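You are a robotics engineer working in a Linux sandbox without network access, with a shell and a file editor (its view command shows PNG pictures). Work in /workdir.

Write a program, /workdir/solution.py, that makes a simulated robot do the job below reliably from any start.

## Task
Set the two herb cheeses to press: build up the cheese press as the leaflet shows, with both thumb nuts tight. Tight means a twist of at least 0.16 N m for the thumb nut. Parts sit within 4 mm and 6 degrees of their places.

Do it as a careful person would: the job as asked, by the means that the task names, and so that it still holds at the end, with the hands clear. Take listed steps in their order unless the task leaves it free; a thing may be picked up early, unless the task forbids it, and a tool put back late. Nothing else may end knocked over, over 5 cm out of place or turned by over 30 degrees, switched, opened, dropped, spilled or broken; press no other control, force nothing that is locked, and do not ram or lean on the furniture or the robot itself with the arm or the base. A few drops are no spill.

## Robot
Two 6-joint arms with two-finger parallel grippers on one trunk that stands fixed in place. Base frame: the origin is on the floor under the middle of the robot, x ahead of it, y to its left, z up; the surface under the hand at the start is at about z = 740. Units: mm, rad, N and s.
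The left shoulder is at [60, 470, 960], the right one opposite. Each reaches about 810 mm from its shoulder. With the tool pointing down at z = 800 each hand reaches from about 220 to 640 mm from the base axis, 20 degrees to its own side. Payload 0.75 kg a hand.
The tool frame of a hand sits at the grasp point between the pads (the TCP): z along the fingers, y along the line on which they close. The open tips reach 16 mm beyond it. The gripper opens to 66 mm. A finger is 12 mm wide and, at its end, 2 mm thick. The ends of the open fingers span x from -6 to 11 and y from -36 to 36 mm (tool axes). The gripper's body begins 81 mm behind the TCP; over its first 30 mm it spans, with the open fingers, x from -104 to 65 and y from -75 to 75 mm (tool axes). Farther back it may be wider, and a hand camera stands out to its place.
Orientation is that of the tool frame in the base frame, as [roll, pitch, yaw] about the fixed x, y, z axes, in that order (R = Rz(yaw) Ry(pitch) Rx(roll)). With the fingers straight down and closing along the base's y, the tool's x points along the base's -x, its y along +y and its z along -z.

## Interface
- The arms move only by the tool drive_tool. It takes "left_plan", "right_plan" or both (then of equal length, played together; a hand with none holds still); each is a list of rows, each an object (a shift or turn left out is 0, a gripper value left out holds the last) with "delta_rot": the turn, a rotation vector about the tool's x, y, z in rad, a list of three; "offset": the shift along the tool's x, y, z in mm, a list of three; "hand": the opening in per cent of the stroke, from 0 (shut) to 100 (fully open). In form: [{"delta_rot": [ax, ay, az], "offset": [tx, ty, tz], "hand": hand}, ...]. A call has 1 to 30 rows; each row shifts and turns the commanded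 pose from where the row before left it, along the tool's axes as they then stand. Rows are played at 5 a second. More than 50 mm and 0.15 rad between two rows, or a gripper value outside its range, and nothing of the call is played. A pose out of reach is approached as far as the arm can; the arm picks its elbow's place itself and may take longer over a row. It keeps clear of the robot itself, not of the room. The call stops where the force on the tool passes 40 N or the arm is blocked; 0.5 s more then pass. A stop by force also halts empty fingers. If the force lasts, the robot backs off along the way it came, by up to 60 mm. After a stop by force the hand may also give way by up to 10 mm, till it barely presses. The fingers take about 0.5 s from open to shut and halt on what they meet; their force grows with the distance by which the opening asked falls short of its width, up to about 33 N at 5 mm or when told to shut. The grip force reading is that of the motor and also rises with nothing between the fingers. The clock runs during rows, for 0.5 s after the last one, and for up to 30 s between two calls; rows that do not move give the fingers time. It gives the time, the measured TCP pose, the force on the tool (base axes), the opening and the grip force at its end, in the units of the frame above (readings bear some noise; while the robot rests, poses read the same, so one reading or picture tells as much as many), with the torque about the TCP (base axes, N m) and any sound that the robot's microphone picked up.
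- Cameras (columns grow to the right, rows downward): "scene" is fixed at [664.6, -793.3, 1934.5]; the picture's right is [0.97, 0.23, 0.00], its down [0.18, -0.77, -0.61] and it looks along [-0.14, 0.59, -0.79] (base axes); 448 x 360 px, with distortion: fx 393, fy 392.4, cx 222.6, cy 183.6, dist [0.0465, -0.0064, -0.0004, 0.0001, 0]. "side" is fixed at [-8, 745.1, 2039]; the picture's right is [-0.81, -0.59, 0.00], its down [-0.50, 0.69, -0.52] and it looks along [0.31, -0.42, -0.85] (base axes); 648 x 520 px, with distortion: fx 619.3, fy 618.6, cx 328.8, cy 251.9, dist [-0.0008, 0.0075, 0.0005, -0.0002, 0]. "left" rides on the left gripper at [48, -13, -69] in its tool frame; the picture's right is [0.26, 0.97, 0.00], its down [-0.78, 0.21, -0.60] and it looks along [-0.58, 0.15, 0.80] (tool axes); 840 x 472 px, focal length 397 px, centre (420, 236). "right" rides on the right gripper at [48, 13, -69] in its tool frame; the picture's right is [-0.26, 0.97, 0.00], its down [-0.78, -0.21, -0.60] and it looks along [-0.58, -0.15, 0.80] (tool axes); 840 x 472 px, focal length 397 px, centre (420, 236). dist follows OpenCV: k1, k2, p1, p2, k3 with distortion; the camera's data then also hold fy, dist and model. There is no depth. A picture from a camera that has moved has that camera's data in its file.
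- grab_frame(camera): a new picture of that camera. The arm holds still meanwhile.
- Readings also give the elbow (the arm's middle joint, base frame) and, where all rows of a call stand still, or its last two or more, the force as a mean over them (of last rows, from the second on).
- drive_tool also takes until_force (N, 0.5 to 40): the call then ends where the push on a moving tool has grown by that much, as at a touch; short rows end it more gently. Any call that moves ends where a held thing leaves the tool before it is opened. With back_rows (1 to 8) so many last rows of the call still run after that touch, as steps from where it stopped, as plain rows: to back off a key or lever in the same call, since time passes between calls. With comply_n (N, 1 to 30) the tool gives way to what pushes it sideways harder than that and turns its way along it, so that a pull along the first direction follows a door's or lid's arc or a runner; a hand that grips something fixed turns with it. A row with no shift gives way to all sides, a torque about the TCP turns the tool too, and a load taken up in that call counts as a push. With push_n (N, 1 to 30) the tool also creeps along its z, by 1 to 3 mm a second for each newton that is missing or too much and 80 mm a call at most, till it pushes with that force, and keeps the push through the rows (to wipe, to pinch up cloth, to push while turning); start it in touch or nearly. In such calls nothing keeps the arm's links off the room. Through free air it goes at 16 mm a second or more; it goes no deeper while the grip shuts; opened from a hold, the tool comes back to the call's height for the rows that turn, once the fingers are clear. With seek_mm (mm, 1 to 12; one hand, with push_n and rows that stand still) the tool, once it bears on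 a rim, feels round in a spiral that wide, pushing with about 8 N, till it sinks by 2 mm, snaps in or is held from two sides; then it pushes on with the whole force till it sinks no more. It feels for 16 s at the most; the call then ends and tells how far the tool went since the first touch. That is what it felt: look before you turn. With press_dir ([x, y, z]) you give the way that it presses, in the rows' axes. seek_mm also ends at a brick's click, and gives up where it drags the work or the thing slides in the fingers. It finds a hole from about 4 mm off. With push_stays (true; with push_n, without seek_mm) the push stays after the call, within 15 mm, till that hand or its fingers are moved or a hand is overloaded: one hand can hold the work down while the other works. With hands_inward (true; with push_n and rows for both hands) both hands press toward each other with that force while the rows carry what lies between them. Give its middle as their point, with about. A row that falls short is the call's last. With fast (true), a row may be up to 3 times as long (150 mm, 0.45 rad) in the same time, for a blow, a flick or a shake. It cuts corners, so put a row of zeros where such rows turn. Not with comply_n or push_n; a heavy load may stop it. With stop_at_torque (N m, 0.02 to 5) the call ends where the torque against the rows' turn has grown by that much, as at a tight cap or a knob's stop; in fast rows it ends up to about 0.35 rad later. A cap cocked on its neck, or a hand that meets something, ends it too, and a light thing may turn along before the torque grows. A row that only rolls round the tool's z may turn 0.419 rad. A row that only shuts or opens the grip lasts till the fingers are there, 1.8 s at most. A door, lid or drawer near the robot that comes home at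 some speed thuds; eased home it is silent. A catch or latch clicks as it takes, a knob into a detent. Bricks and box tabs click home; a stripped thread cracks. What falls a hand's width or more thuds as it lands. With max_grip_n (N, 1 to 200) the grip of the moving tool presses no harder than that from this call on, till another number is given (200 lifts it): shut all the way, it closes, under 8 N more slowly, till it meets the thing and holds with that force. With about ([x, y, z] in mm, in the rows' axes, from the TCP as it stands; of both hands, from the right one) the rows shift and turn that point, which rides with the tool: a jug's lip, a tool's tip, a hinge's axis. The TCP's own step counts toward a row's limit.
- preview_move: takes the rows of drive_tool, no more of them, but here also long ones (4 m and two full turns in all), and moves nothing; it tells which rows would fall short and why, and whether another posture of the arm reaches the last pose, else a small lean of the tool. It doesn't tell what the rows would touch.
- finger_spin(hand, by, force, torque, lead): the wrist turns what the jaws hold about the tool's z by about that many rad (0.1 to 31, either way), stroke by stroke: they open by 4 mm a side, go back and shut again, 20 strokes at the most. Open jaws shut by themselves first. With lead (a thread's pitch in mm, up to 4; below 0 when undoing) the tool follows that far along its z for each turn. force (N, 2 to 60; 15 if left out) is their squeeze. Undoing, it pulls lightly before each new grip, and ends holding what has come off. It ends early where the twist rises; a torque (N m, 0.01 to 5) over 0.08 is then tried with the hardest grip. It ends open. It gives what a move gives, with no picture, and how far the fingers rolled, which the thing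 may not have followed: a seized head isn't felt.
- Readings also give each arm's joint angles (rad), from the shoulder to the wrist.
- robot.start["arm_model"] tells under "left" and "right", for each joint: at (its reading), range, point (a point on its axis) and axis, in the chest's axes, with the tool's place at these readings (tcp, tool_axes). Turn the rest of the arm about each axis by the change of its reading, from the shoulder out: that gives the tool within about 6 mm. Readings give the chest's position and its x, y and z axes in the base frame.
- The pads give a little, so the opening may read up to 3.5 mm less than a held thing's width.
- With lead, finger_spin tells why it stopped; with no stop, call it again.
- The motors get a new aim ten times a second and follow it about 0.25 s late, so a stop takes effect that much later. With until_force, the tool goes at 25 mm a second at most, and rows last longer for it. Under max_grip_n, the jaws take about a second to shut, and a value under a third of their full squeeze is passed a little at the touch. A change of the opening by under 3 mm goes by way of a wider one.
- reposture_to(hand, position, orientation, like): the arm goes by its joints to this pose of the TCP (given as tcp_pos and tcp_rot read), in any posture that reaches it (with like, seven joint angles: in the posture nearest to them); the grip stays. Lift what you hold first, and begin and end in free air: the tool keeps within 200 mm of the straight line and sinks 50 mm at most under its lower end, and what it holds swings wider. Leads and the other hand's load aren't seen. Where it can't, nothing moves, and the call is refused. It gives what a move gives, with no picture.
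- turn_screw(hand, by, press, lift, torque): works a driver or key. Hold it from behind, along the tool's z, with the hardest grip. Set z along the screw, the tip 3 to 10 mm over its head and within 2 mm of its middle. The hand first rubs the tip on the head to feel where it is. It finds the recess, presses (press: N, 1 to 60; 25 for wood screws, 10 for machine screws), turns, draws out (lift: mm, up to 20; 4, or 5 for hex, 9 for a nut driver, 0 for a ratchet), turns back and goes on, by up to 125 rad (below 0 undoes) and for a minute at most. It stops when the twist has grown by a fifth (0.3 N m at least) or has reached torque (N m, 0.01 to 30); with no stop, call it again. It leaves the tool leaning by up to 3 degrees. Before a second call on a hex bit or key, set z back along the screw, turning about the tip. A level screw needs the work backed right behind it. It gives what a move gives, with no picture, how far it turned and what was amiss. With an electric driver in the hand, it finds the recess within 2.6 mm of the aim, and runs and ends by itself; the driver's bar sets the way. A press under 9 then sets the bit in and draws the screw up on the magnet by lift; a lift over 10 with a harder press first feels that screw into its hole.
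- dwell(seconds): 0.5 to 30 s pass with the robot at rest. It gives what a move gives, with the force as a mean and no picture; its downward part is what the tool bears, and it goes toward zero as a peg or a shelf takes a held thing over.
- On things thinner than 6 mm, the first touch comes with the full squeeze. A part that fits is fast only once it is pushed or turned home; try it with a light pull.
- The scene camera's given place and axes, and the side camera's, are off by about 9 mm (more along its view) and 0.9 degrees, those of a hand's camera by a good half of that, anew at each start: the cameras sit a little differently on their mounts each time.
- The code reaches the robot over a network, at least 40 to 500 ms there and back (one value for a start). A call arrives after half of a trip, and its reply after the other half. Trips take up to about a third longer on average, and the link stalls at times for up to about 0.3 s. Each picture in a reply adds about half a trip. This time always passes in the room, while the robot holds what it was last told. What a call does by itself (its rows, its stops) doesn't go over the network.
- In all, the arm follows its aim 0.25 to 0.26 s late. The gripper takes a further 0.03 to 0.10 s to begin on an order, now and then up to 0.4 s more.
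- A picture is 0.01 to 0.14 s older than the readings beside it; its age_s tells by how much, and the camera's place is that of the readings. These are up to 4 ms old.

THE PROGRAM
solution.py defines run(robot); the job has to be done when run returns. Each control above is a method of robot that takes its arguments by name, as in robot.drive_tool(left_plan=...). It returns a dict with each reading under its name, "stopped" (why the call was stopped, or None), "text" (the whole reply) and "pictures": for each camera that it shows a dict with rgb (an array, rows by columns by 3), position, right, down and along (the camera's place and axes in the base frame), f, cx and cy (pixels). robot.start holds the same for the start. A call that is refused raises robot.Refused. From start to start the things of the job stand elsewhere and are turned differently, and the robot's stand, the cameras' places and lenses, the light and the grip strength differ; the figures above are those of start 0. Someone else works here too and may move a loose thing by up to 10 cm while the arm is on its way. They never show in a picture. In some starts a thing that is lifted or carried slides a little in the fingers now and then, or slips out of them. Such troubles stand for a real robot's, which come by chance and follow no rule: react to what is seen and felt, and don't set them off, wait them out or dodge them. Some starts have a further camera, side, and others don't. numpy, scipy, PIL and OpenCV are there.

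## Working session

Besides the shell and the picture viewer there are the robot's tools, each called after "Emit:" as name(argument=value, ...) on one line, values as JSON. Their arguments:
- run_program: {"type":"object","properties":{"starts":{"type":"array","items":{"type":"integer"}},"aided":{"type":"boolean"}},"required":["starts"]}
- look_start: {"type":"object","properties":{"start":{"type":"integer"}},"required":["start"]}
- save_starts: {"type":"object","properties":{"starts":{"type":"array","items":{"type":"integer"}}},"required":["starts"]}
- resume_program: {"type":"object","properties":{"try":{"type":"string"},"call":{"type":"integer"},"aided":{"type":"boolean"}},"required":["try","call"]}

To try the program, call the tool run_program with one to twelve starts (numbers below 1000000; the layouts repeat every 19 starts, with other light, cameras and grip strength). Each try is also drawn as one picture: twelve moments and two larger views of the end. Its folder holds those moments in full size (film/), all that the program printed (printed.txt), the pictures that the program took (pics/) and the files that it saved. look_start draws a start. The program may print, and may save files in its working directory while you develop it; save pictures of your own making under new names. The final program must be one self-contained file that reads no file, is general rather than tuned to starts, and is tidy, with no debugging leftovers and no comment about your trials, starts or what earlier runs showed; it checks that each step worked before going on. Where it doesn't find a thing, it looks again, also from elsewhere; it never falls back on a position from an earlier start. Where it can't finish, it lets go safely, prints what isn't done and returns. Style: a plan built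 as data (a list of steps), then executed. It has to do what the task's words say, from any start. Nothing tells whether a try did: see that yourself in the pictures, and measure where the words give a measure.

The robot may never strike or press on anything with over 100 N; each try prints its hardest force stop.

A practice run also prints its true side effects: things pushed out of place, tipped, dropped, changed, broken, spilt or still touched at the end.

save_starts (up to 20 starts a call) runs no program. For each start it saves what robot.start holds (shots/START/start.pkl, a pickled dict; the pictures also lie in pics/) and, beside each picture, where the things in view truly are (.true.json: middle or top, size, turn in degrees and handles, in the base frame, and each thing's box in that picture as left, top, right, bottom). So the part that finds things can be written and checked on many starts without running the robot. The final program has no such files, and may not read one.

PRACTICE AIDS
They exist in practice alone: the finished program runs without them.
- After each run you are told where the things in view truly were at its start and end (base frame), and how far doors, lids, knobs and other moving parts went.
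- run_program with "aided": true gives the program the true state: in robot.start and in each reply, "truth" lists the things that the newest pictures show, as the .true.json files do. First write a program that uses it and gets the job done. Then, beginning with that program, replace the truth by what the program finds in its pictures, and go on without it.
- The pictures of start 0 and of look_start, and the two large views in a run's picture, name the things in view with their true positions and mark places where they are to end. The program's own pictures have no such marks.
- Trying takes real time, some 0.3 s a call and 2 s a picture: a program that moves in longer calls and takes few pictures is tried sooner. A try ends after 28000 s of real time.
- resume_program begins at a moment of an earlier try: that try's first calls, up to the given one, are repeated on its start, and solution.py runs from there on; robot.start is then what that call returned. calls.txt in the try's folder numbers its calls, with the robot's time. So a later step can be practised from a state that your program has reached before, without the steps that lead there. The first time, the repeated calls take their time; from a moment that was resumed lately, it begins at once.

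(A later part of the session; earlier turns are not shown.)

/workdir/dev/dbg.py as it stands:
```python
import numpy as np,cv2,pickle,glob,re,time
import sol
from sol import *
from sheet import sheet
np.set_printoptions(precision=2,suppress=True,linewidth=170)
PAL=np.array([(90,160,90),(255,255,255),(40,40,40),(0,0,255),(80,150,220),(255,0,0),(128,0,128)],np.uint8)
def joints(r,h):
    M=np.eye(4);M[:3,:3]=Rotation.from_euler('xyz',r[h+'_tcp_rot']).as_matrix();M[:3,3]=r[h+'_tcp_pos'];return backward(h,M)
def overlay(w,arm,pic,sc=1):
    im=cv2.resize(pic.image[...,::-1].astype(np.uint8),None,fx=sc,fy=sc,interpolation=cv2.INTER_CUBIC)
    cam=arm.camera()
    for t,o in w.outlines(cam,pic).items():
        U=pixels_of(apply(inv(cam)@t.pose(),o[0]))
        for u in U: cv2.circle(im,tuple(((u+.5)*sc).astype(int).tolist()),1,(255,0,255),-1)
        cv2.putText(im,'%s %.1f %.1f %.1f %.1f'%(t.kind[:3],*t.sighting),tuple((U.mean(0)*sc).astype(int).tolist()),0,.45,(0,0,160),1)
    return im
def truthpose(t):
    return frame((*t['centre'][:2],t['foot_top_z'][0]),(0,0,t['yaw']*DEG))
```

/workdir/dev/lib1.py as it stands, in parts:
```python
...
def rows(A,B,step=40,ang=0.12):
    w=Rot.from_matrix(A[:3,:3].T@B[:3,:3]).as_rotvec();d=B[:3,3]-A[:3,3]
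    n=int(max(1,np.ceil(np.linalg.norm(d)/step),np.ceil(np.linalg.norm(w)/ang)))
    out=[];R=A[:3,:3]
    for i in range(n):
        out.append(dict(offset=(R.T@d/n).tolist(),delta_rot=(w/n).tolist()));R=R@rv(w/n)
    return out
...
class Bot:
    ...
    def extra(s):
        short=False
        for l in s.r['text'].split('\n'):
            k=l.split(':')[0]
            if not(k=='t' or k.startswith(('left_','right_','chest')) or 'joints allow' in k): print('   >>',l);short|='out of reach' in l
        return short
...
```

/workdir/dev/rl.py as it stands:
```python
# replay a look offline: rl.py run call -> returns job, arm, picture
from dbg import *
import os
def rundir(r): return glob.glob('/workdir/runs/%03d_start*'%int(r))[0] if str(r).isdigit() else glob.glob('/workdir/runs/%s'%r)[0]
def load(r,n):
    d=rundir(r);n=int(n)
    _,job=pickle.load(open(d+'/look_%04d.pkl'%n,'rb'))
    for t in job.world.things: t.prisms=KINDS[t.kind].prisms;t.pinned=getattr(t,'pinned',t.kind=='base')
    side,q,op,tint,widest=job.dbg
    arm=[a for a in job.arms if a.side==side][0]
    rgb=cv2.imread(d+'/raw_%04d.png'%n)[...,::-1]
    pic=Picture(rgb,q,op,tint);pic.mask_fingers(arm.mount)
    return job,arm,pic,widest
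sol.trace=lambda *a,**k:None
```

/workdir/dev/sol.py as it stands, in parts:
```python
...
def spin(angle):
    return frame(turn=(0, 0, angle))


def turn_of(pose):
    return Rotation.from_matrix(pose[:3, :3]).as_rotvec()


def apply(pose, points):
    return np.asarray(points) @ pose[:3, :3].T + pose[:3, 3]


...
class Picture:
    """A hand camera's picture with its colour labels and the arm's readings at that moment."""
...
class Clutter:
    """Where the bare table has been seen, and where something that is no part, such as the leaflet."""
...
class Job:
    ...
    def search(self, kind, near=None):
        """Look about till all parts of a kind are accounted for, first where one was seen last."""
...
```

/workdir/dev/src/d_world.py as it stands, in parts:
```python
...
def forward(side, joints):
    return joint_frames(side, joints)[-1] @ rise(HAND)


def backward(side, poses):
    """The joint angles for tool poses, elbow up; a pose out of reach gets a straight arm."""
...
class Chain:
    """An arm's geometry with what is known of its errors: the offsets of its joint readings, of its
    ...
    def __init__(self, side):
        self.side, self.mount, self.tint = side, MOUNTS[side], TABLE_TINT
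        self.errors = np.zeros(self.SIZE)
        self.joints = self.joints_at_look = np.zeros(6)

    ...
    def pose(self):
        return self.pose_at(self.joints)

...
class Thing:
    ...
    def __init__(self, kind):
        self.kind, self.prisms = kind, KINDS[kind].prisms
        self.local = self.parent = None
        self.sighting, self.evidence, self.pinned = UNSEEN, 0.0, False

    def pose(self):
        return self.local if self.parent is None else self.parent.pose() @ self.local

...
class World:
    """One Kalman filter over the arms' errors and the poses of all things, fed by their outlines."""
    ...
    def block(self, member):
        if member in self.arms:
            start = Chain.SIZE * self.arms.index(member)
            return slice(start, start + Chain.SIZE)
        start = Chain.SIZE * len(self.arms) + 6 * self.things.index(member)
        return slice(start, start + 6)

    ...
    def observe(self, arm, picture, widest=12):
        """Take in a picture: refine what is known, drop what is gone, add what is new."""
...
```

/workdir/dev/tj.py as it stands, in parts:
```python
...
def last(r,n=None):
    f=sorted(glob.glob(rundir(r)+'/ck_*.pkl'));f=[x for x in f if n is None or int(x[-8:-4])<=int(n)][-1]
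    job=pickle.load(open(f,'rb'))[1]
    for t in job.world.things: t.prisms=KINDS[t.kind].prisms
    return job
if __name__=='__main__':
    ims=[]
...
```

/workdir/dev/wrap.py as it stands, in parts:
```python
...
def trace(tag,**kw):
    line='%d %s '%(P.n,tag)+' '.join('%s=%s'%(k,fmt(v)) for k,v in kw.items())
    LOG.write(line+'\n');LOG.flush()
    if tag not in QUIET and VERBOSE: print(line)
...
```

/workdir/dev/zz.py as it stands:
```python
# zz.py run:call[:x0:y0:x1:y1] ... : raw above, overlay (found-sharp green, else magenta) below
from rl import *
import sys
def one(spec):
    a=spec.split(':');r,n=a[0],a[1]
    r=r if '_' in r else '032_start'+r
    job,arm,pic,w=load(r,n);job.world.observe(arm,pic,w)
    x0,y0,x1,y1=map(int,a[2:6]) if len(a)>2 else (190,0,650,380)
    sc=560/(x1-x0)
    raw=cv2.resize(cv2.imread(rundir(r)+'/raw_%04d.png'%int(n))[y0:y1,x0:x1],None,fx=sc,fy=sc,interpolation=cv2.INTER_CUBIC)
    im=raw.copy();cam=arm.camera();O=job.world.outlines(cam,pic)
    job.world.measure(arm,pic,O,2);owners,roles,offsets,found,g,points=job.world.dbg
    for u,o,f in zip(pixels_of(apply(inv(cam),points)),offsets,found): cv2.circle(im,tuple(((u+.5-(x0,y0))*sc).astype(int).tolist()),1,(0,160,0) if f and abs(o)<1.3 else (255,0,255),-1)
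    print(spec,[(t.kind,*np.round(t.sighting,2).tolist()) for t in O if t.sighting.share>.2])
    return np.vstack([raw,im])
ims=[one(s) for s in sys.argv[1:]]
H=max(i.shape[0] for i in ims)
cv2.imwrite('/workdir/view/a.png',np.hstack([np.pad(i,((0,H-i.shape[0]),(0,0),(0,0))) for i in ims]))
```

View /workdir/view/a.png

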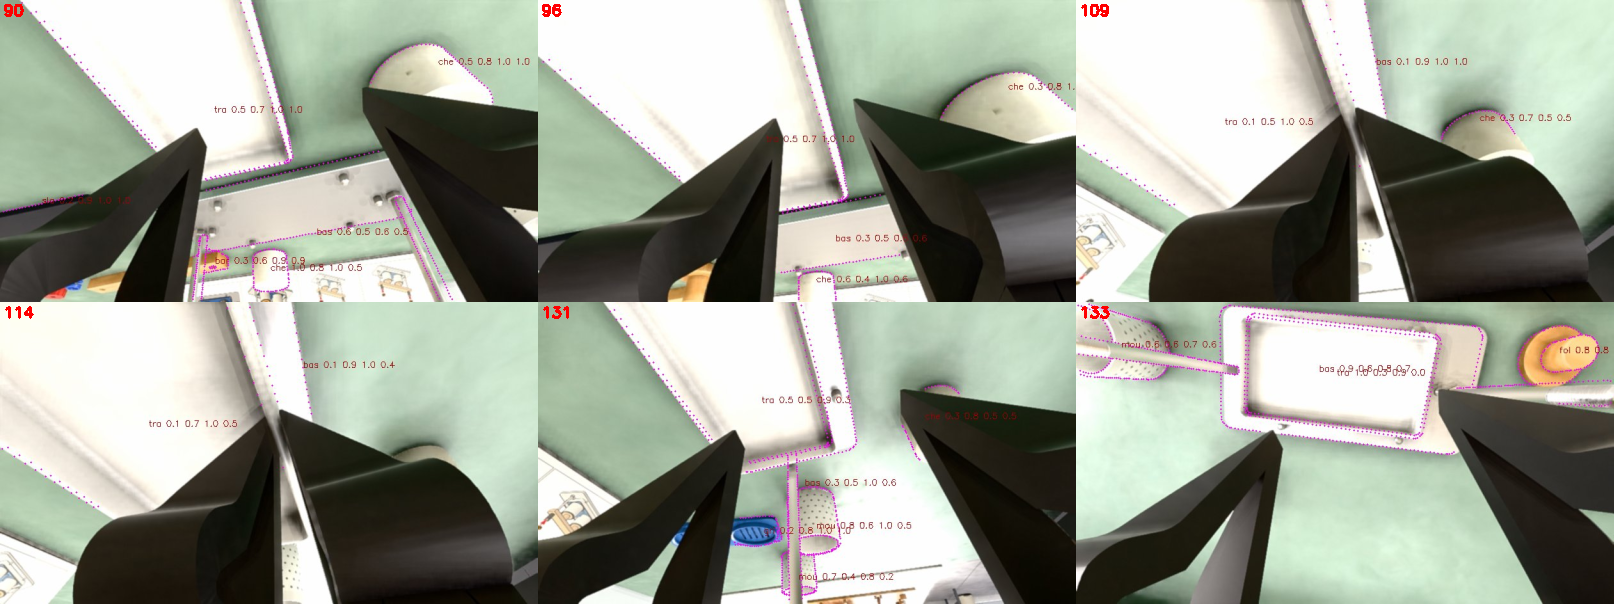

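```bash
cd /workdir/runs; python - <<'E'
import glob,re,collections,numpy as np
S=collections.defaultdict(list)
for d in sorted(glob.glob('032*')):
    T=[];first=True
    for l in open(d+'/trace.txt'):
        w=l.split()
        if w[1]=='shut': T=[];first=True
        if w[1]=='truth': T.append(l)
        if w[1]=='placed' and first and len(T)>1:
            l2=T[1];k=re.search('kind=(\w+)',l2).group(1);e=np.array(re.search(r'err=\[(.*?)\]',l2).group(1).split(),float)
            S[k].append('%s:%.1f,%.1f,%.1f'%(d[9:],*e));first=False
for k,v in S.items(): print(k,'  '.join(v))
E
echo; head -5 032_start9/printed.txt; grep -v -E " (lower|lift) " 032_start9/trace.txt | head -20 | cut -c1-170
```

```text
tray 10:-0.2,9.3,1.1  12:0.6,4.5,1.2  15:0.1,0.6,1.3  16:0.8,0.2,1.5  19:0.5,4.2,1.5  19:1.1,4.0,1.5  2:0.6,4.0,1.9  20:-0.4,0.4,0.6  3:0.1,-0.1,1.5  4:0.0,1.1,2.5  6:0.7,-1.9,0.5  7:0.9,-1.3,1.0
grid 10:0.4,0.4,-0.3  12:-1.2,5.0,-0.5  12:-0.7,0.8,-0.0  12:5.3,1.8,-0.5  12:4.9,2.1,-0.3  15:0.3,-0.2,-1.6  16:0.6,0.0,0.1  19:0.5,-0.1,-0.3  2:-0.6,-0.9,0.2  20:0.3,-0.5,-1.2  3:-0.3,-2.1,1.5  4:0.3,0.5,0.5  6:1.4,-1.6,-0.1  7:0.8,0.6,-0.2
mould 10:-0.3,0.1,-0.2  10:0.8,-0.2,0.3  12:0.6,0.5,0.7  15:-0.1,-0.7,0.4  15:1.6,0.2,0.3  16:0.8,0.4,2.5  16:0.9,-0.1,0.3  19:0.5,-1.1,-0.8  19:0.6,-0.1,0.3  2:-0.2,-0.5,0.3  2:0.1,0.1,0.1  20:-0.3,-1.4,-0.6  20:0.9,-1.2,-0.3  3:-1.4,0.5,-14.6  3:0.9,0.7,1.3  3:-0.6,0.6,1.7  4:-0.4,-0.0,2.6  4:0.2,-0.1,0.7  6:1.4,-1.9,0.4  6:0.6,-0.2,0.3  7:-0.6,-0.6,2.6  7:1.6,0.6,0.0
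cheese 10:0.8,0.1,1.1  10:1.1,-0.2,0.7  15:0.6,0.1,0.7  15:2.0,0.3,7.7  16:0.5,0.6,0.3  16:-0.1,0.4,0.7  19:-0.1,0.1,1.2  19:1.1,-0.4,0.8  2:0.0,0.2,0.3  2:-0.0,0.1,0.9  20:0.5,-0.2,0.6  20:1.1,-0.1,0.6  3:0.3,-0.3,1.2  3:-0.7,-0.3,0.9  3:0.9,-3.7,1.1  3:0.1,-3.1,0.9  3:1.2,-2.6,1.7  3:0.1,-0.0,1.9  3:0.8,0.3,0.4  3:0.4,0.4,0.6  4:0.7,0.5,0.9  4:-0.8,0.7,0.0  6:0.2,0.2,0.5  6:-0.1,-0.2,0.4  7:1.2,1.5,0.8  7:-0.5,1.0,-0.1  7:1.1,1.6,0.8  7:0.7,0.8,0.4  7:0.6,2.7,1.2  7:1.0,1.2,1.3
follower 10:-0.2,-0.4,2.0  10:-0.0,-0.1,0.9  16:0.3,0.1,0.9  16:0.3,-0.2,0.8  19:-0.9,-0.1,1.6  19:1.9,-0.5,0.8  2:-0.8,0.0,1.4  2:-0.7,0.4,1.4  20:0.8,-0.2,1.2  20:0.0,-0.1,0.3  4:0.4,-0.1,1.9  4:-1.1,-0.0,2.1  6:1.0,0.0,1.2  6:0.5,-0.3,1.0
bar 10:-0.2,0.4,0.5  16:-0.7,0.3,0.3  19:0.5,-1.3,0.2  2:-52.8,-2.7,1.1  2:-0.8,0.8,0.7  4:-0.6,-0.2,1.5  6:0.9,-0.8,0.0
spring 10:0.1,-0.4,0.2  10:-1.0,0.4,1.4  16:0.5,0.6,0.1  16:-0.8,0.2,1.5  19:-0.5,-1.3,1.2  19:1.3,-0.7,0.2  2:-0.8,0.1,-1.2  2:-1.0,0.1,0.3  2:0.5,0.4,-1.1  4:-0.5,-0.3,1.2  4:-0.1,0.6,-0.6  6:0.4,-0.3,-0.0
washer 10:0.1,0.3,0.7  10:-0.7,0.4,0.6  16:-0.7,0.0,0.9  16:-0.6,-0.2,1.8  19:-1.4,-0.3,2.0  19:0.7,-0.3,0.5  4:-0.9,-1.2,1.0  4:-1.5,-0.1,0.5
nut 10:-0.6,0.2,0.6  10:0.8,0.9,0.3  16:-1.3,0.7,0.2  16:-1.1,-0.4,0.5  19:-0.0,-0.6,0.3  19:0.2,-0.0,0.2  4:-0.1,-0.2,0.5  4:-0.4,0.5,1.0

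Setback while trying to find the parts: the press's base was not found
Setback while trying to fit the tray: the left arm stopped short (stopped in row 1 (left hand): the held thing left the tool; the commanded pose is now the measured one)
Setback while trying to fit the tray: no tray was found
Setback while trying to fit the tray: no tray was found
Setback while trying to fit the tray: no tray was found
41 SETBACK why=the press's base was not found
86 step name=fit the tray t=270.20 cpu=52.62 wall=308.99
86 plan arm=left cost=5.69 direct=True tilt=0.00 at=[347.45 130.34 740.59]
90 hover sighting=(0.56 0.61 1.00 1.00) moved=[-0.15 0.65 -0.14]
96 hover sighting=(0.43 0.57 1.00 1.00) moved=[-0.32 -0.36 -0.00]
104 down short=-1.43
105 shut opening=2.10
107 SOUND l=heard: thud
108 STOPPED why=stopped in row 1 (left hand): the held thing left the tool; the commanded pose is now the 
108 SETBACK why=the left arm stopped short (stopped in row 1 (left hand): the held thing left the tool; the commanded pose is now the measured one)
195 SETBACK why=no tray was found
231 SETBACK why=no tray was found
267 SETBACK why=no tray was found
303 SETBACK why=no tray was found
339 SETBACK why=no tray was found
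366 SETBACK why=no arm can bring the tray to its place
402 SETBACK why=no tray was found<stdin>:10: SyntaxWarning: invalid escape sequence '\w'
```

```bash
cd /workdir/dev; grep -v -E " (lift|lower) " ../runs/032_start10/trace.txt | awk '/fit the grid/{exit} 1' | cut -c1-150; cat > jump.py <<'E'
# how much the tool's pose (relative to the base) changes at each look
from rl import *
import sys
r=sys.argv[1];d=rundir(r)
for f in sorted(glob.glob(d+'/look_*.pkl')):
    n=int(f[-8:-4])
    if not int(sys.argv[2])<=n<=int(sys.argv[3]): continue
    job,arm,pic,w=load(r,n);b=job.parts['base'];arm.joints=pic.joints
    A=arm.pose();B=b.pose();job.world.observe(arm,pic,w)
    A2=arm.pose();B2=b.pose()
    print(n,arm.side,'q',pic.joints,'jump',(B2@inv(B)@A)[:3,3]-A2[:3,3],'turn',turn_of(B2@inv(B)@A@inv(A2))/DEG,'base',np.round(b.sighting,2))
E
OMP_NUM_THREADS=1 python jump.py 032_start10 40 175;OMP_NUM_THREADS=1 python jump.py 032_start12 40 135
```

```text
48 step name=fit the tray t=132.30 cpu=23.43 wall=157.93
48 plan arm=left cost=5.07 direct=True tilt=0.00 at=[502.84 151.28 740.64]
52 hover sighting=(0.53 0.76 1.00 1.00) moved=[0.79 -0.86 -0.03]
58 hover sighting=(0.43 0.61 0.99 0.82) moved=[-0.04 -0.17 -0.02]
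66 down short=-1.78
67 shut opening=1.90
71 truth kind=tray err=[-0.73 8.57 0.30] yaw=-0.69 tilt=(0.00 0.75) inhand=[1.49 35.23 11.47] base=True
71 held sighting=(0.09 0.74 1.00 0.43) at=[2.30 43.94 22.77] axis=[-0.00 -0.01 -1.00] press=(0.06 0.00 0.00 0.00)
76 truth kind=tray err=[-0.21 9.28 1.07] yaw=-0.65 tilt=(0.00 0.57) inhand=[1.98 34.50 10.67] base=True
76 held sighting=(0.09 0.63 1.00 0.43) at=[2.31 43.93 22.71] axis=[-0.00 -0.01 -1.00] press=(0.06 0.00 0.00 0.00)
82 jiggle force=[0.30 -1.10 5.60]
83 truth kind=tray err=[-1.07 9.14 1.42] yaw=-0.23 tilt=(1.00 0.62) inhand=[0.99 34.71 10.43] base=True
83 held sighting=(0.09 0.78 1.00 0.43) at=[2.34 43.98 22.81] axis=[-0.01 -0.01 -1.00] press=(0.05 0.00 0.00 0.00)
83 placed short=8.42 error=[-1.26 4.11 8.32] tilt=0.62
86 truth kind=tray err=[-0.77 8.77 1.03] yaw=-0.45 tilt=(1.00 0.23) inhand=[1.37 35.04 10.74] base=True
86 held sighting=(0.09 0.67 1.00 0.43) at=[2.39 43.93 22.67] axis=[-0.01 -0.01 -1.00] press=(0.07 0.00 0.00 0.00)
90 truth kind=tray err=[-0.75 8.70 0.69] yaw=-0.50 tilt=(1.00 0.30) inhand=[1.32 35.05 11.02] base=True
90 held sighting=(0.09 0.67 1.00 0.43) at=[2.33 43.89 22.55] axis=[-0.01 -0.01 -1.00] press=(0.05 0.00 0.00 0.00)
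96 jiggle force=[-0.60 0.00 0.40]
99 truth kind=tray err=[-0.19 8.77 0.81] yaw=-0.47 tilt=(1.00 1.87) inhand=[1.74 35.01 10.21] base=True
99 held sighting=(0.09 0.69 1.00 0.38) at=[2.20 43.96 22.15] axis=[-0.01 -0.02 -1.00] press=(0.05 0.00 0.00 0.00)
99 placed short=7.53 error=[0.64 7.00 7.93] tilt=1.87
102 truth kind=tray err=[-0.49 0.21 0.78] yaw=0.05 tilt=(1.00 0.16) inhand=[1.16 43.53 10.84] base=True
102 held sighting=(0.09 0.77 1.00 0.43) at=[1.78 43.89 22.61] axis=[-0.01 -0.01 -1.00] press=(0.07 0.86 0.93 0.93)
107 truth kind=tray err=[-0.06 0.15 0.75] yaw=-0.20 tilt=(1.00 0.20) inhand=[1.55 43.61 10.89] base=True
107 held sighting=(0.09 0.73 1.00 0.43) at=[1.70 43.92 22.64] axis=[-0.01 -0.01 -1.00] press=(0.05 0.82 1.00 1.00)
117 truth kind=tray err=[-0.55 0.39 0.72] yaw=-0.82 tilt=(0.00 0.65) inhand=[1.13 43.37 9.81] base=True
117 held sighting=(0.09 0.62 1.00 0.43) at=[1.81 44.00 21.52] axis=[-0.01 -0.02 -1.00] press=(0.04 0.89 1.00 1.00)
117 placed short=-1.09 error=[-1.74 1.34 0.03] tilt=0.65
125 seat seated=(1.34 0.65 1.00 0.11) amiss=(1.33 0.65 0.99 0.11) error=[-0.87 0.37 0.39] tilt=1.04
43 right q [0.86 0.17 1.58 0.11 1.   2.8 ] jump [0.21 1.06 0.15] turn [-0.02 -0.04 -0.08] base [0.84 0.21 0.67 0.23]
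46 right q [ 0.98  0.55  0.93 -0.22  1.64 -1.74] jump [-0.27  0.18 -0.22] turn [-0.07 -0.01 -0.05] base [0.78 0.16 0.53 0.19]
48 right q [ 0.95  0.25  1.45 -0.02  1.37 -0.2 ] jump [0.02 0.2  0.16] turn [ 0.03 -0.09  0.02] base [0.77 0.2  0.55 0.22]
52 left q [-0.58  0.97  0.8  -0.01  1.32 -2.14] jump [ 0.93 -1.   -0.71] turn [ 0.18  0.09 -0.06] base [0 0 0 0]
58 left q [-0.58  1.01  0.84 -0.01  1.26 -2.15] jump [-0.1   0.11  0.07] turn [0.   0.04 0.  ] base [0 0 0 0]
71 left q [-1.    0.88  0.97 -0.01  1.26  2.16] jump [-0.6  -0.09  0.53] turn [-0.05 -0.02 -0.01] base [0.06 0.   0.   0.  ]
76 left q [-1.01  0.91  1.   -0.01  1.2   2.16] jump [ 0.01  0.   -0.02] turn [ 0. -0.  0.] base [0.06 0.   0.   0.  ]
83 left q [-1.01  0.95  0.97 -0.02  1.2   2.17] jump [ 0.01  0.   -0.01] turn [ 0. -0.  0.] base [0.05 0.   0.   0.  ]
86 left q [-1.01  0.89  0.95 -0.01  1.28  2.16] jump [-0.11  0.01  0.07] turn [-0.01  0.   -0.01] base [0.07 0.   0.   0.  ]
90 left q [-1.01  0.92  0.99 -0.01  1.22  2.16] jump [ 0.02  0.   -0.02] turn [ 0. -0.  0.] base [0.05 0.   0.   0.  ]
99 left q [-1.01  0.95  0.98 -0.03  1.17  2.17] jump [ 0.01  0.   -0.01] turn [ 0. -0.  0.] base [0.05 0.   0.   0.  ]
102 left q [-1.01  0.89  0.95 -0.02  1.29  2.17] jump [-0.27 -8.19 -0.01] turn [ 0.   -0.02  0.05] base [0.07 0.86 0.93 0.93]
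107 left q [-1.02  0.96  0.91 -0.01  1.26  2.16] jump [ 0.06  0.08 -0.01] turn [ 0.   -0.   -0.05] base [0.05 0.73 1.   1.  ]
117 left q [-1.01  1.    0.91 -0.01  1.21  2.15] jump [ 0.04  0.02 -0.01] turn [ 0.   -0.   -0.04] base [0.04 0.78 1.   1.  ]
122 left q [-1.02  0.92  0.85 -0.01  1.39  2.15] jump [-0.77 -0.04 -0.47] turn [-0.1  -0.11 -0.04] base [0.36 0.85 1.   1.  ]
125 left q [-0.92  0.6   1.18 -0.31  1.02 -2.36] jump [ 0.72 -0.15  0.21] turn [-0.01 -0.05 -0.13] base [0.61 0.81 0.98 0.98]
128 left q [-0.51  1.05  0.85 -0.75  0.54 -2.13] jump [ 0.38 -0.5   0.96] turn [0.01 0.   0.06] base [0.08 0.12 0.   0.  ]
136 left q [-0.51  1.13  0.83 -0.82  0.5  -2.04] jump [-0.11 -0.02  0.31] turn [ 0.01 -0.   -0.02] base [0 0 0 0]
146 left q [-0.77  0.96  1.09 -0.58  1.7  -0.66] jump [ 1.14 -0.7  -0.78] turn [-0.03  0.   -0.02] base [0.14 0.32 0.45 0.45]
158 left q [-0.77  0.93  1.08 -0.58  1.77 -0.7 ] jump [0.07 0.18 0.4 ] turn [ 0.06 -0.01  0.03] base [0.14 0.65 0.77 0.77]
161 left q [-0.98  0.41  1.81 -0.18  0.72  0.73] jump [-0.1   0.21 -0.18] turn [ 0.04  0.03 -0.04] base [0.4  0.4  0.47 0.47]
167 left q [-0.98  0.48  1.83 -0.2   0.64  0.75] jump [ 0.19  0.06 -0.02] turn [-0.05 -0.01  0.03] base [0.14 0.32 0.29 0.29]
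44 right q [ 0.81  0.47  1.13 -0.11  1.14 -2.7 ] jump [-0.09 -1.94 -0.04] turn [0.06 0.13 0.07] base [0.93 0.68 0.83 0.7 ]
46 right q [ 0.72  0.62  0.84  0.13  1.59 -0.5 ] jump [ 0.08 -1.27 -0.33] turn [-0.01  0.08  0.04] base [0.73 0.57 0.96 0.88]
48 right q [ 1.05  0.6   1.05 -0.21  1.35  1.06] jump [0.78 0.1  0.31] turn [ 0.03 -0.01 -0.02] base [0.85 0.57 0.56 0.38]
53 left q [-0.76  0.19  2.21  0.02  0.78  1.13] jump [ 0.18 -0.86  0.09] turn [-0.11 -0.08 -0.03] base [0 0 0 0]
59 left q [-0.76  0.29  2.23  0.02  0.67  1.14] jump [ 0.09 -0.08 -0.35] turn [0.01 0.   0.  ] base [0 0 0 0]
71 left q [-1.07  0.89  1.04  0.01  1.26  2.09] jump [ 0.11  0.04 -0.07] turn [ 0.03 -0.02  0.01] base [0 0 0 0]
84 left q [-1.08  0.85  1.    0.02  1.36  2.1 ] jump [0.08 0.02 0.43] turn [-0.06  0.    0.  ] base [0 0 0 0]
90 right q [ 1.09  0.68  1.36 -0.12  1.01  1.16] jump [0.1  0.06 0.3 ] turn [ 0.02 -0.04  0.02] base [0.56 0.5  0.58 0.52]
96 right q [ 1.09  0.73  1.4  -0.15  0.94  1.2 ] jump [-0.01  0.    0.05] turn [ 0.02  0.01 -0.03] base [0.3  0.53 0.62 0.59]
109 right q [ 0.76  0.88  0.96  0.25  1.16 -0.94] jump [-0.32 -0.46 -0.01] turn [-0.05 -0.02  0.17] base [0.1  0.89 1.   1.  ]
114 right q [ 0.75  0.92  0.99  0.26  1.1  -0.96] jump [ 0.01  0.05 -0.01] turn [ 0.   -0.   -0.03] base [0.07 0.86 1.   0.43]
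126 right q [ 0.75  0.96  0.97  0.27  1.08 -0.97] jump [-0.09  0.01  0.01] turn [-0.   -0.   -0.01] base [0.06 0.92 1.   0.31]
131 right q [ 0.75  0.87  0.89  0.25  1.23 -0.92] jump [ 0.12 -0.62  0.31] turn [-0.   -0.04 -0.14] base [0.3  0.51 0.97 0.56]
133 right q [ 0.81  0.56  1.27 -0.13  0.93 -2.65] jump [-1.42  0.32 -0.99] turn [ 0.04 -0.09 -0.04] base [0.87 0.59 0.81 0.7 ]
```

```bash
cd /workdir/dev; OMP_NUM_THREADS=1 python zz.py 10:48:170:0:670:300 12:48:170:0:670:300 12:44:170:0:670:300
```

```text
10:48:170:0:670:300 [('follower', 0.89, 0.59, 1.0, 0.75), ('cheese', 0.85, 0.86, 1.0, 1.0), ('grid', 0.24, 0.77, 1.0, 1.0), ('tray', 1.0, 0.42, 0.98, 0.98), ('mould', 1.0, 0.66, 0.96, 0.96), ('base', 0.77, 0.19, 0.55, 0.23), ('mould', 1.0, 0.49, 1.0, 0.67)]
12:48:170:0:670:300 [('nut', 0.8, 0.66, 1.0, 0.92), ('washer', 1.0, 0.75, 1.0, 1.0), ('bar', 0.45, 0.76, 0.95, 0.95), ('spring', 1.0, 0.88, 1.0, 1.0), ('spring', 1.0, 0.85, 1.0, 1.0), ('cheese', 1.0, 0.69, 1.0, 0.69), ('base', 0.85, 0.59, 0.56, 0.39), ('slate', 0.86, 0.85, 1.0, 1.0), ('follower', 0.89, 0.79, 1.0, 0.72), ('mould', 0.89, 0.48, 1.0, 1.0), ('grid', 0.2, 0.74, 0.94, 0.94)]
12:44:170:0:670:300 [('bar', 0.28, 0.86, 1.0, 1.0), ('spring', 0.2, 1.0, 1.0, 1.0), ('base', 0.93, 0.68, 0.83, 0.7), ('follower', 0.93, 0.76, 1.0, 0.67), ('mould', 0.95, 0.66, 0.85, 0.85), ('tray', 0.66, 0.53, 0.61, 0.61)]
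```

View /workdir/view/a.png

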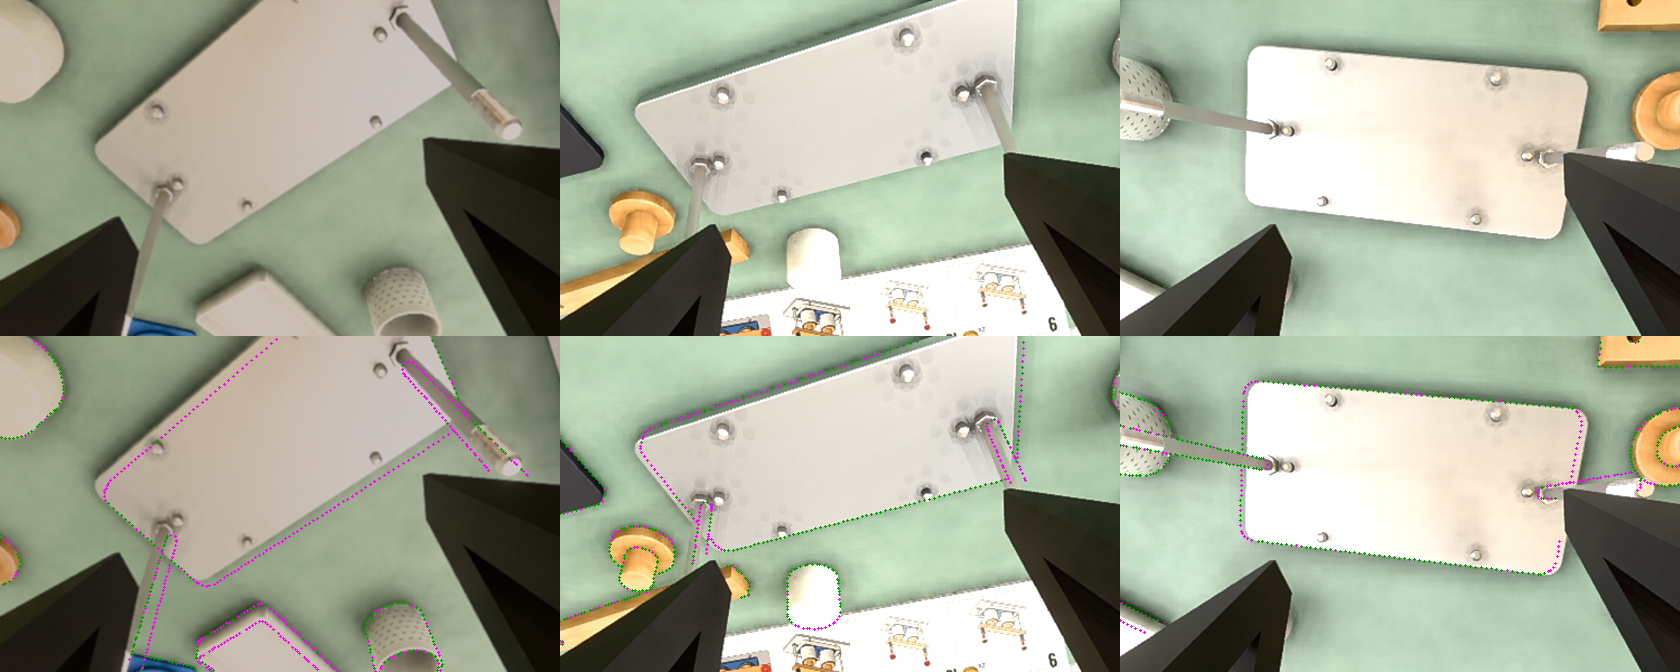

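```bash
cd /workdir/dev; ls; ls ../runs/032_start9/pics | head -8; cat ../runs/032_start9/pics/$(ls ../runs/032_start9/pics | grep json | sed -n 6p); head -50 ../runs/032_start9/calls.txt | tr '\n' ';'; df -h /workdir | tail -1; du -sh ../runs
```

```text
__pycache__
ba.pkl
ba.py
build.py
cal.py
col.pkl
dbg.py
edit.py
evo.py
fing.pkl
jump.py
kin0.py
lib0.py
lib1.py
lw.sh
main_sol.py
mon.sh
ortho.py
ov.py
rl.py
sheet.py
sol.py
src
src_bak1
src_bak2
t1.py
t10.py
t11.py
t12.py
t13.py
t14.py
t15.py
t16.out
t16.py
t17.py
t18.py
t19.py
t2.py
t20.py
t21.py
t22.py
t3.py
t4.py
t5.py
t6.py
t7.py
t8.py
t9.py
tj.py
top.py
use.sh
vis0.py
wrap.py
zoom.py
zz.py
000_left.json
000_left.png
000_right.json
000_right.png
000_scene.json
000_scene.png
000_side.json
000_side.png
{"position": [314.1, 394.4, 1155.6], "right": [-0.0109, 0.9973, 0.0724], "down": [0.9332, -0.0159, 0.359], "along": [0.3593, 0.0715, -0.9305], "f": 397.1, "cx": 420.0, "cy": 236.0, "age_s": 0.055}1 1.2 s drive_tool;2 2.2 s reposture_to;3 6.3 s drive_tool;4 7.5 s drive_tool;5 8.6 s reposture_to;6 15.8 s drive_tool;7 17.1 s drive_tool;8 17.4 s grab_frame;9 21.9 s drive_tool;10 22.3 s grab_frame;11 26.8 s drive_tool;12 27.1 s grab_frame;13 31.6 s drive_tool;14 31.9 s grab_frame;15 36.4 s drive_tool;16 36.7 s grab_frame;17 41.8 s drive_tool;18 42.1 s grab_frame;19 49.6 s drive_tool;20 50.6 s drive_tool;21 51.0 s grab_frame;22 56.6 s drive_tool;23 57.0 s grab_frame;24 61.3 s drive_tool;25 64.8 s drive_tool;26 65.2 s grab_frame;27 69.6 s drive_tool;28 69.9 s grab_frame;29 74.3 s drive_tool;30 74.7 s grab_frame;31 79.1 s drive_tool;32 79.5 s grab_frame;33 83.9 s drive_tool;34 84.3 s grab_frame;35 89.3 s drive_tool;36 89.7 s grab_frame;37 97.1 s drive_tool;38 98.1 s drive_tool;39 98.5 s grab_frame;40 104.0 s drive_tool;41 104.3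 s grab_frame;42 125.0 s drive_tool;43 128.5 s drive_tool;44 128.8 s grab_frame;45 133.4 s drive_tool;46 133.8 s grab_frame;47 138.3 s drive_tool;48 138.6 s grab_frame;49 143.2 s drive_tool;50 143.5 s grab_frame;/dev/vda        252G  6.9G   75G   9% /
4.7G	../runs
```

```bash
cd /workdir/dev; ls ../runs/032_start9/pics | sed -n 9,24p; ls ../runs/032_start9/pics | wc -l; cp -r src src_bak3; python - <<'E'
import pickle
T=pickle.load(open('/workdir/runs/032_start9/tr_0086.pkl','rb'));print(T[0])
E
ls ../runs/032_start9 | grep -E "^(raw|tr)_" | head -40 | tr '\n' ' '; ls /workdir /workdir/shots | head -60 | tr '\n' ' '
```

```text
010_left.json
010_left.png
013_left.json
013_left.png
015_left.json
015_left.png
018_left.json
018_left.png
021_left.json
021_left.png
024_left.json
024_left.png
028_left.json
028_left.png
031_left.json
031_left.png
338
{'name': 'cheese press base', 'centre': [383.0, -60.0, 830.0], 'size': [250.0, 120.0, 181.0], 'yaw': 8.0, 'tilt': 0, 'foot_top_z': [740.0, 921.0]}
raw_0008.png raw_0010.png raw_0012.png raw_0014.png raw_0016.png raw_0018.png raw_0021.png raw_0023.png raw_0026.png raw_0028.png raw_0030.png raw_0032.png raw_0034.png raw_0036.png raw_0039.png raw_0041.png raw_0044.png raw_0046.png raw_0048.png raw_0050.png raw_0052.png raw_0054.png raw_0057.png raw_0059.png raw_0062.png raw_0064.png raw_0066.png raw_0068.png raw_0070.png raw_0072.png raw_0075.png raw_0077.png raw_0080.png raw_0083.png raw_0086.png raw_0090.png raw_0096.png raw_0114.png raw_0117.png raw_0120.png /workdir: dev pics runs shots solution.py start0 view  /workdir/shots: 0 1 10 11 12 13 14 15 16 17 18 2 3 4 5 6 7 8 9 
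```

```bash
cd /workdir/dev; cat > rs.py <<'E'
# replay the survey of a recorded run; compare with the truth
from rl import *
import json,sys,io
def camera_of(f):
    j=json.load(open(f));M=np.eye(4);R=np.array([j['right'],j['down'],j['along']]).T
    u,_,v=np.linalg.svd(R);M[:3,:3]=u@v;M[:3,3]=j['position'];return M
def recorded(r):
    d=rundir(r);raws=sorted(glob.glob(d+'/raw_*.png'));js=sorted(f for f in glob.glob(d+'/pics/*.json') if '/000_' not in f)
    js.sort(key=lambda f:int(f.split('/')[-1].split('_')[0]))
    mounts={}
    for raw,j in zip(raws,js):
        f=raw.replace('raw_','look_').replace('.png','.pkl')
        side=j.split('_')[-1][:-5]
        if side not in mounts and os.path.exists(f):
            s,q,*_=pickle.load(open(f,'rb'))[1].dbg;assert s==side
            mounts[side]=inv(forward(side,q))@camera_of(j)
    out=[]
    for raw,j in zip(raws,js):
        side=j.split('_')[-1][:-5]
        out.append((int(raw[-8:-4]),side,backward(side,camera_of(j)@inv(mounts.get(side,MOUNTS[side]))),raw))
    return out
class R: start=None
def survey(r,skip=0):
    rec=recorded(r)[skip:];job=pickle.load(open(sorted(glob.glob(rundir(r)+'/ck_*.pkl'))[0],'rb'))[1]
    old=job.arms;job=Job.__new__(Job);job.arms=old
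    for a in old: Chain.__init__(a,a.side)
    job.world,job.clutter,job.parts=World(job.arms),Clutter(),{}
    it=iter(rec);job.shown=[]
    def picture(arm):
        n,side,q,raw=next(it);assert side==arm.side,(n,side)
        arm.joints=q;p=Picture(cv2.imread(raw)[...,::-1],q,66.,arm.tint);arm.tint=p.tint;p.n=n;return p
    Arm.picture=picture;job.travel=lambda *a,**k:None
    sides=iter([x[1] for x in rec[16:]])
    sol.vantages=lambda arms,*a,**k:(([x for x in arms if x.side==s][0],None) for s in sides)
    sol.before_look=lambda *a:None
    sol.show=lambda job,arm,pic:job.shown.append((pic.n,overlay(job.world,arm,pic))) if KEEP else None
    try: job.survey()
    except Setback as e: print('SETBACK',e)
    return job
KEEP=False
def middle(t):
    V=np.vstack([p.vertices for p in t.prisms]);return apply(t.pose(),(V.min(0)+V.max(0))/2)
def compare(job,r):
    T={}
    for f in sorted(glob.glob('/workdir/shots/%d/pics/*.true.json'%(int(r.split('start')[1])%19))):
        j=json.load(open(f))
        for t in j if isinstance(j,list) else j['things']: T[t['name'],tuple(t['centre'])]=t
    T=list(T.values());rows=[];extra=[]
    for t in job.world.things:
        c=[x for x in T if x['name'].split()[-1]==t.kind];x=min(c,key=lambda x:norm(x['centre']-middle(t))) if c else None
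        if x is None or norm(x['centre']-middle(t))>40: extra.append((t.kind,middle(t).round().tolist(),round(t.evidence,1)))
        else: rows.append((t,np.array(x['centre']),middle(t)))
    A=np.array([x[1][:2] for x in rows]);B=np.array([x[2][:2] for x in rows]);a,b=A-A.mean(0),B-B.mean(0)
    th=np.arctan2((b[:,0]*a[:,1]-b[:,1]*a[:,0]).sum(),(a*b).sum());E=a-b@spin(th)[:2,:2].T
    e=norm(E,axis=1);w=np.argsort(-e)[:3]
    print(r,'n',len(rows),'rms %.1f'%np.sqrt((e**2).mean()),'base',[E[i].round(1) for i,x in enumerate(rows) if x[0].kind=='base'],'worst',[(rows[i][0].kind,round(float(e[i]),1)) for i in w],'extra',extra,
          np.round(job.parts['base'].sighting,2) if job.parts else '',flush=True)
if __name__=='__main__':
    for s in sys.argv[1:]:
        r=s if '_' in s else '032_start'+s
        t=time.process_time();compare(survey(r),r)
E
export OMP_NUM_THREADS=1; (timeout 550 python rs.py 10 12 9 19 2 20 > /tmp/a.out 2>&1 &  timeout 550 python rs.py 3 4 6 7 15 16 > /tmp/b.out 2>&1; wait); cat /tmp/a.out /tmp/b.out
```

```text
032_start10 n 15 rms 0.7 base [array([-0.3, -1.2])] worst [('nut', 1.7), ('base', 1.3), ('nut', 1.1)] extra [('slate', [499.0, -338.0, 744.0], np.float64(8.1))] [0.74 0.56 0.99 0.98]
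032_start12 n 16 rms 1.6 base [array([-0.5, -4.8])] worst [('base', 4.8), ('nut', 1.6), ('washer', 1.5)] extra [('slate', [454.0, -294.0, 744.0], np.float64(11.2))] [0.85 0.53 0.55 0.37]
SETBACK the press's base was not found
032_start9 n 15 rms 0.7 base [] worst [('mould', 1.5), ('mould', 1.3), ('tray', 0.9)] extra [('slate', [450.0, -291.0, 744.0], np.float64(11.0))] 
032_start19 n 16 rms 1.8 base [array([ 0.3, -5.3])] worst [('base', 5.3), ('spring', 2.4), ('bar', 1.6)] extra [('washer', [290.0, -54.0, 743.0], np.float64(4.9))] [0.74 0.42 0.86 0.72]
032_start2 n 16 rms 0.9 base [array([ 0.5, -0.3])] worst [('tray', 2.5), ('washer', 1.2), ('cheese', 0.9)] extra [('slate', [458.0, -291.0, 744.0], np.float64(13.3))] [0.7  0.88 1.   1.  ]
032_start20 n 16 rms 1.0 base [array([-0. , -2.6])] worst [('base', 2.6), ('washer', 1.2), ('mould', 1.1)] extra [('slate', [452.0, -292.0, 744.0], np.float64(12.3))] [0.82 0.46 0.92 0.62]
032_start3 n 16 rms 1.2 base [array([ 0.2, -1.2])] worst [('tray', 2.0), ('follower', 2.0), ('mould', 1.9)] extra [('slate', [453.0, -372.0, 743.0], np.float64(8.7))] [0.66 0.93 1.   0.99]
032_start4 n 16 rms 1.1 base [array([ 0.8, -2. ])] worst [('base', 2.2), ('washer', 1.5), ('spring', 1.3)] extra [('slate', [452.0, -292.0, 744.0], np.float64(10.8))] [0.73 0.49 0.99 0.9 ]
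032_start6 n 16 rms 1.5 base [array([-0.5,  0.7])] worst [('mould', 2.7), ('mould', 2.4), ('grid', 2.4)] extra [('slate', [457.0, -293.0, 744.0], np.float64(8.9))] [0.73 0.87 1.   1.  ]
032_start7 n 16 rms 1.4 base [array([ 0.1, -1.1])] worst [('tray', 2.7), ('mould', 2.1), ('follower', 1.8)] extra [('slate', [440.0, -293.0, 744.0], np.float64(9.5))] [0.89 0.91 0.99 0.98]
032_start15 n 16 rms 1.1 base [array([-0.2, -1.3])] worst [('cheese', 1.8), ('nut', 1.6), ('base', 1.4)] extra [('slate', [453.0, -241.0, 744.0], np.float64(11.4))] [0.66 0.88 1.   0.99]
032_start16 n 16 rms 0.7 base [array([-0.4, -0.9])] worst [('tray', 1.2), ('mould', 1.1), ('follower', 1.1)] extra [('slate', [450.0, -290.0, 744.0], np.float64(10.4))] [0.83 0.92 1.   0.99]
```

```bash
cd /workdir/dev; cat > t30.py <<'E'
import rs,sys
from rs import *
rs.KEEP=True
r='032_start'+sys.argv[1]
O=World.observe
def obs(w,arm,pic,widest=12):
    O(w,arm,pic,widest)
    print(pic.n,arm.side,[(t.kind,middle(t)[:2].round(1).tolist(),np.round(t.sighting,2).tolist(),np.sqrt(np.diag(w.covariance)[w.block(t)][:2]).round(1).tolist()) for t in w.things if t.kind in sys.argv[2:]])
World.observe=obs
job=survey(r);compare(job,r)
ims=[cv2.resize(im,None,fx=.5,fy=.5,interpolation=cv2.INTER_AREA) for n,im in job.shown[:16]]
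cv2.imwrite('/workdir/view/a.png',np.vstack([np.hstack(ims[i:i+4]) for i in range(0,16,4)]))
E
OMP_NUM_THREADS=1 python t30.py 12 base
```

```text
41 right []
39 right []
36 right [('base', [496.8, -31.1], [0.98, 0.83, 1.0, 0.79], [5.1, 4.5])]
34 right [('base', [500.5, -35.2], [0.79, 0.48, 0.94, 0.94], [4.7, 4.5])]
32 right [('base', [499.9, -35.2], [0.97, 0.5, 1.0, 0.99], [4.6, 4.4])]
30 right [('base', [500.1, -34.9], [0.58, 0.38, 0.97, 0.97], [4.5, 4.4])]
28 right [('base', [500.1, -34.9], [0, 0, 0, 0], [4.5, 4.4])]
26 right [('base', [500.0, -34.9], [0, 0, 0, 0], [4.5, 4.4])]
23 left [('base', [500.0, -34.9], [0, 0, 0, 0], [4.5, 4.4])]
21 left [('base', [505.3, -37.0], [0, 0, 0, 0], [3.1, 3.2])]
18 left [('base', [503.5, -38.4], [0.97, 0.43, 0.8, 0.76], [2.9, 3.1])]
16 left [('base', [504.5, -42.3], [0.7, 0.51, 0.92, 0.92], [2.8, 3.1])]
14 left [('base', [505.1, -41.9], [0.98, 0.4, 0.95, 0.94], [2.8, 3.1])]
12 left [('base', [504.9, -42.1], [0.71, 0.48, 1.0, 1.0], [2.8, 3.1])]
10 left [('base', [504.9, -42.0], [0, 0, 0, 0], [2.8, 3.1])]
8 left [('base', [504.9, -42.0], [0, 0, 0, 0], [2.8, 3.1])]
8 left [('base', [504.8, -42.0], [0, 0, 0, 0], [8.3, 9.3])]
10 left [('base', [504.7, -41.9], [0, 0, 0, 0], [8.3, 9.3])]
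12 left [('base', [504.5, -42.5], [0.7, 0.53, 0.99, 0.99], [8.3, 9.2])]
14 left [('base', [505.0, -41.7], [0.97, 0.4, 0.96, 0.96], [8.2, 9.2])]
16 left [('base', [505.2, -41.9], [0.7, 0.55, 0.97, 0.97], [8.2, 9.2])]
18 left [('base', [503.5, -45.4], [0.97, 0.74, 0.99, 0.99], [8.2, 9.2])]
21 left [('base', [503.7, -45.5], [0, 0, 0, 0], [8.2, 9.2])]
23 left [('base', [503.5, -45.4], [0, 0, 0, 0], [8.2, 9.2])]
26 right [('base', [503.7, -45.4], [0, 0, 0, 0], [8.2, 9.2])]
28 right [('base', [503.7, -45.5], [0, 0, 0, 0], [8.2, 9.2])]
30 right [('base', [505.2, -37.3], [0.58, 0.66, 0.99, 0.99], [8.2, 9.2])]
32 right [('base', [506.3, -38.1], [0.97, 0.45, 0.99, 0.99], [8.2, 9.2])]
34 right [('base', [506.6, -38.0], [0.8, 0.46, 0.92, 0.92], [8.2, 9.2])]
36 right [('base', [504.1, -34.2], [0.99, 0.75, 1.0, 0.79], [8.2, 9.2])]
39 right [('base', [504.0, -34.3], [0, 0, 0, 0], [8.2, 9.2])]
41 right [('base', [503.9, -34.3], [0, 0, 0, 0], [8.2, 9.2])]
44 right [('base', [504.1, -35.1], [0.94, 0.65, 0.83, 0.7], [8.2, 9.1])]
46 right [('base', [504.2, -35.5], [0.73, 0.54, 0.91, 0.83], [8.2, 9.1])]
48 right [('base', [504.2, -35.5], [0.85, 0.53, 0.55, 0.37], [8.2, 9.1])]
032_start12 n 16 rms 1.6 base [array([-0.5, -4.8])] worst [('base', 4.8), ('nut', 1.6), ('washer', 1.5)] extra [('slate', [454.0, -294.0, 744.0], np.float64(11.2))] [0.85 0.53 0.55 0.37]
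```

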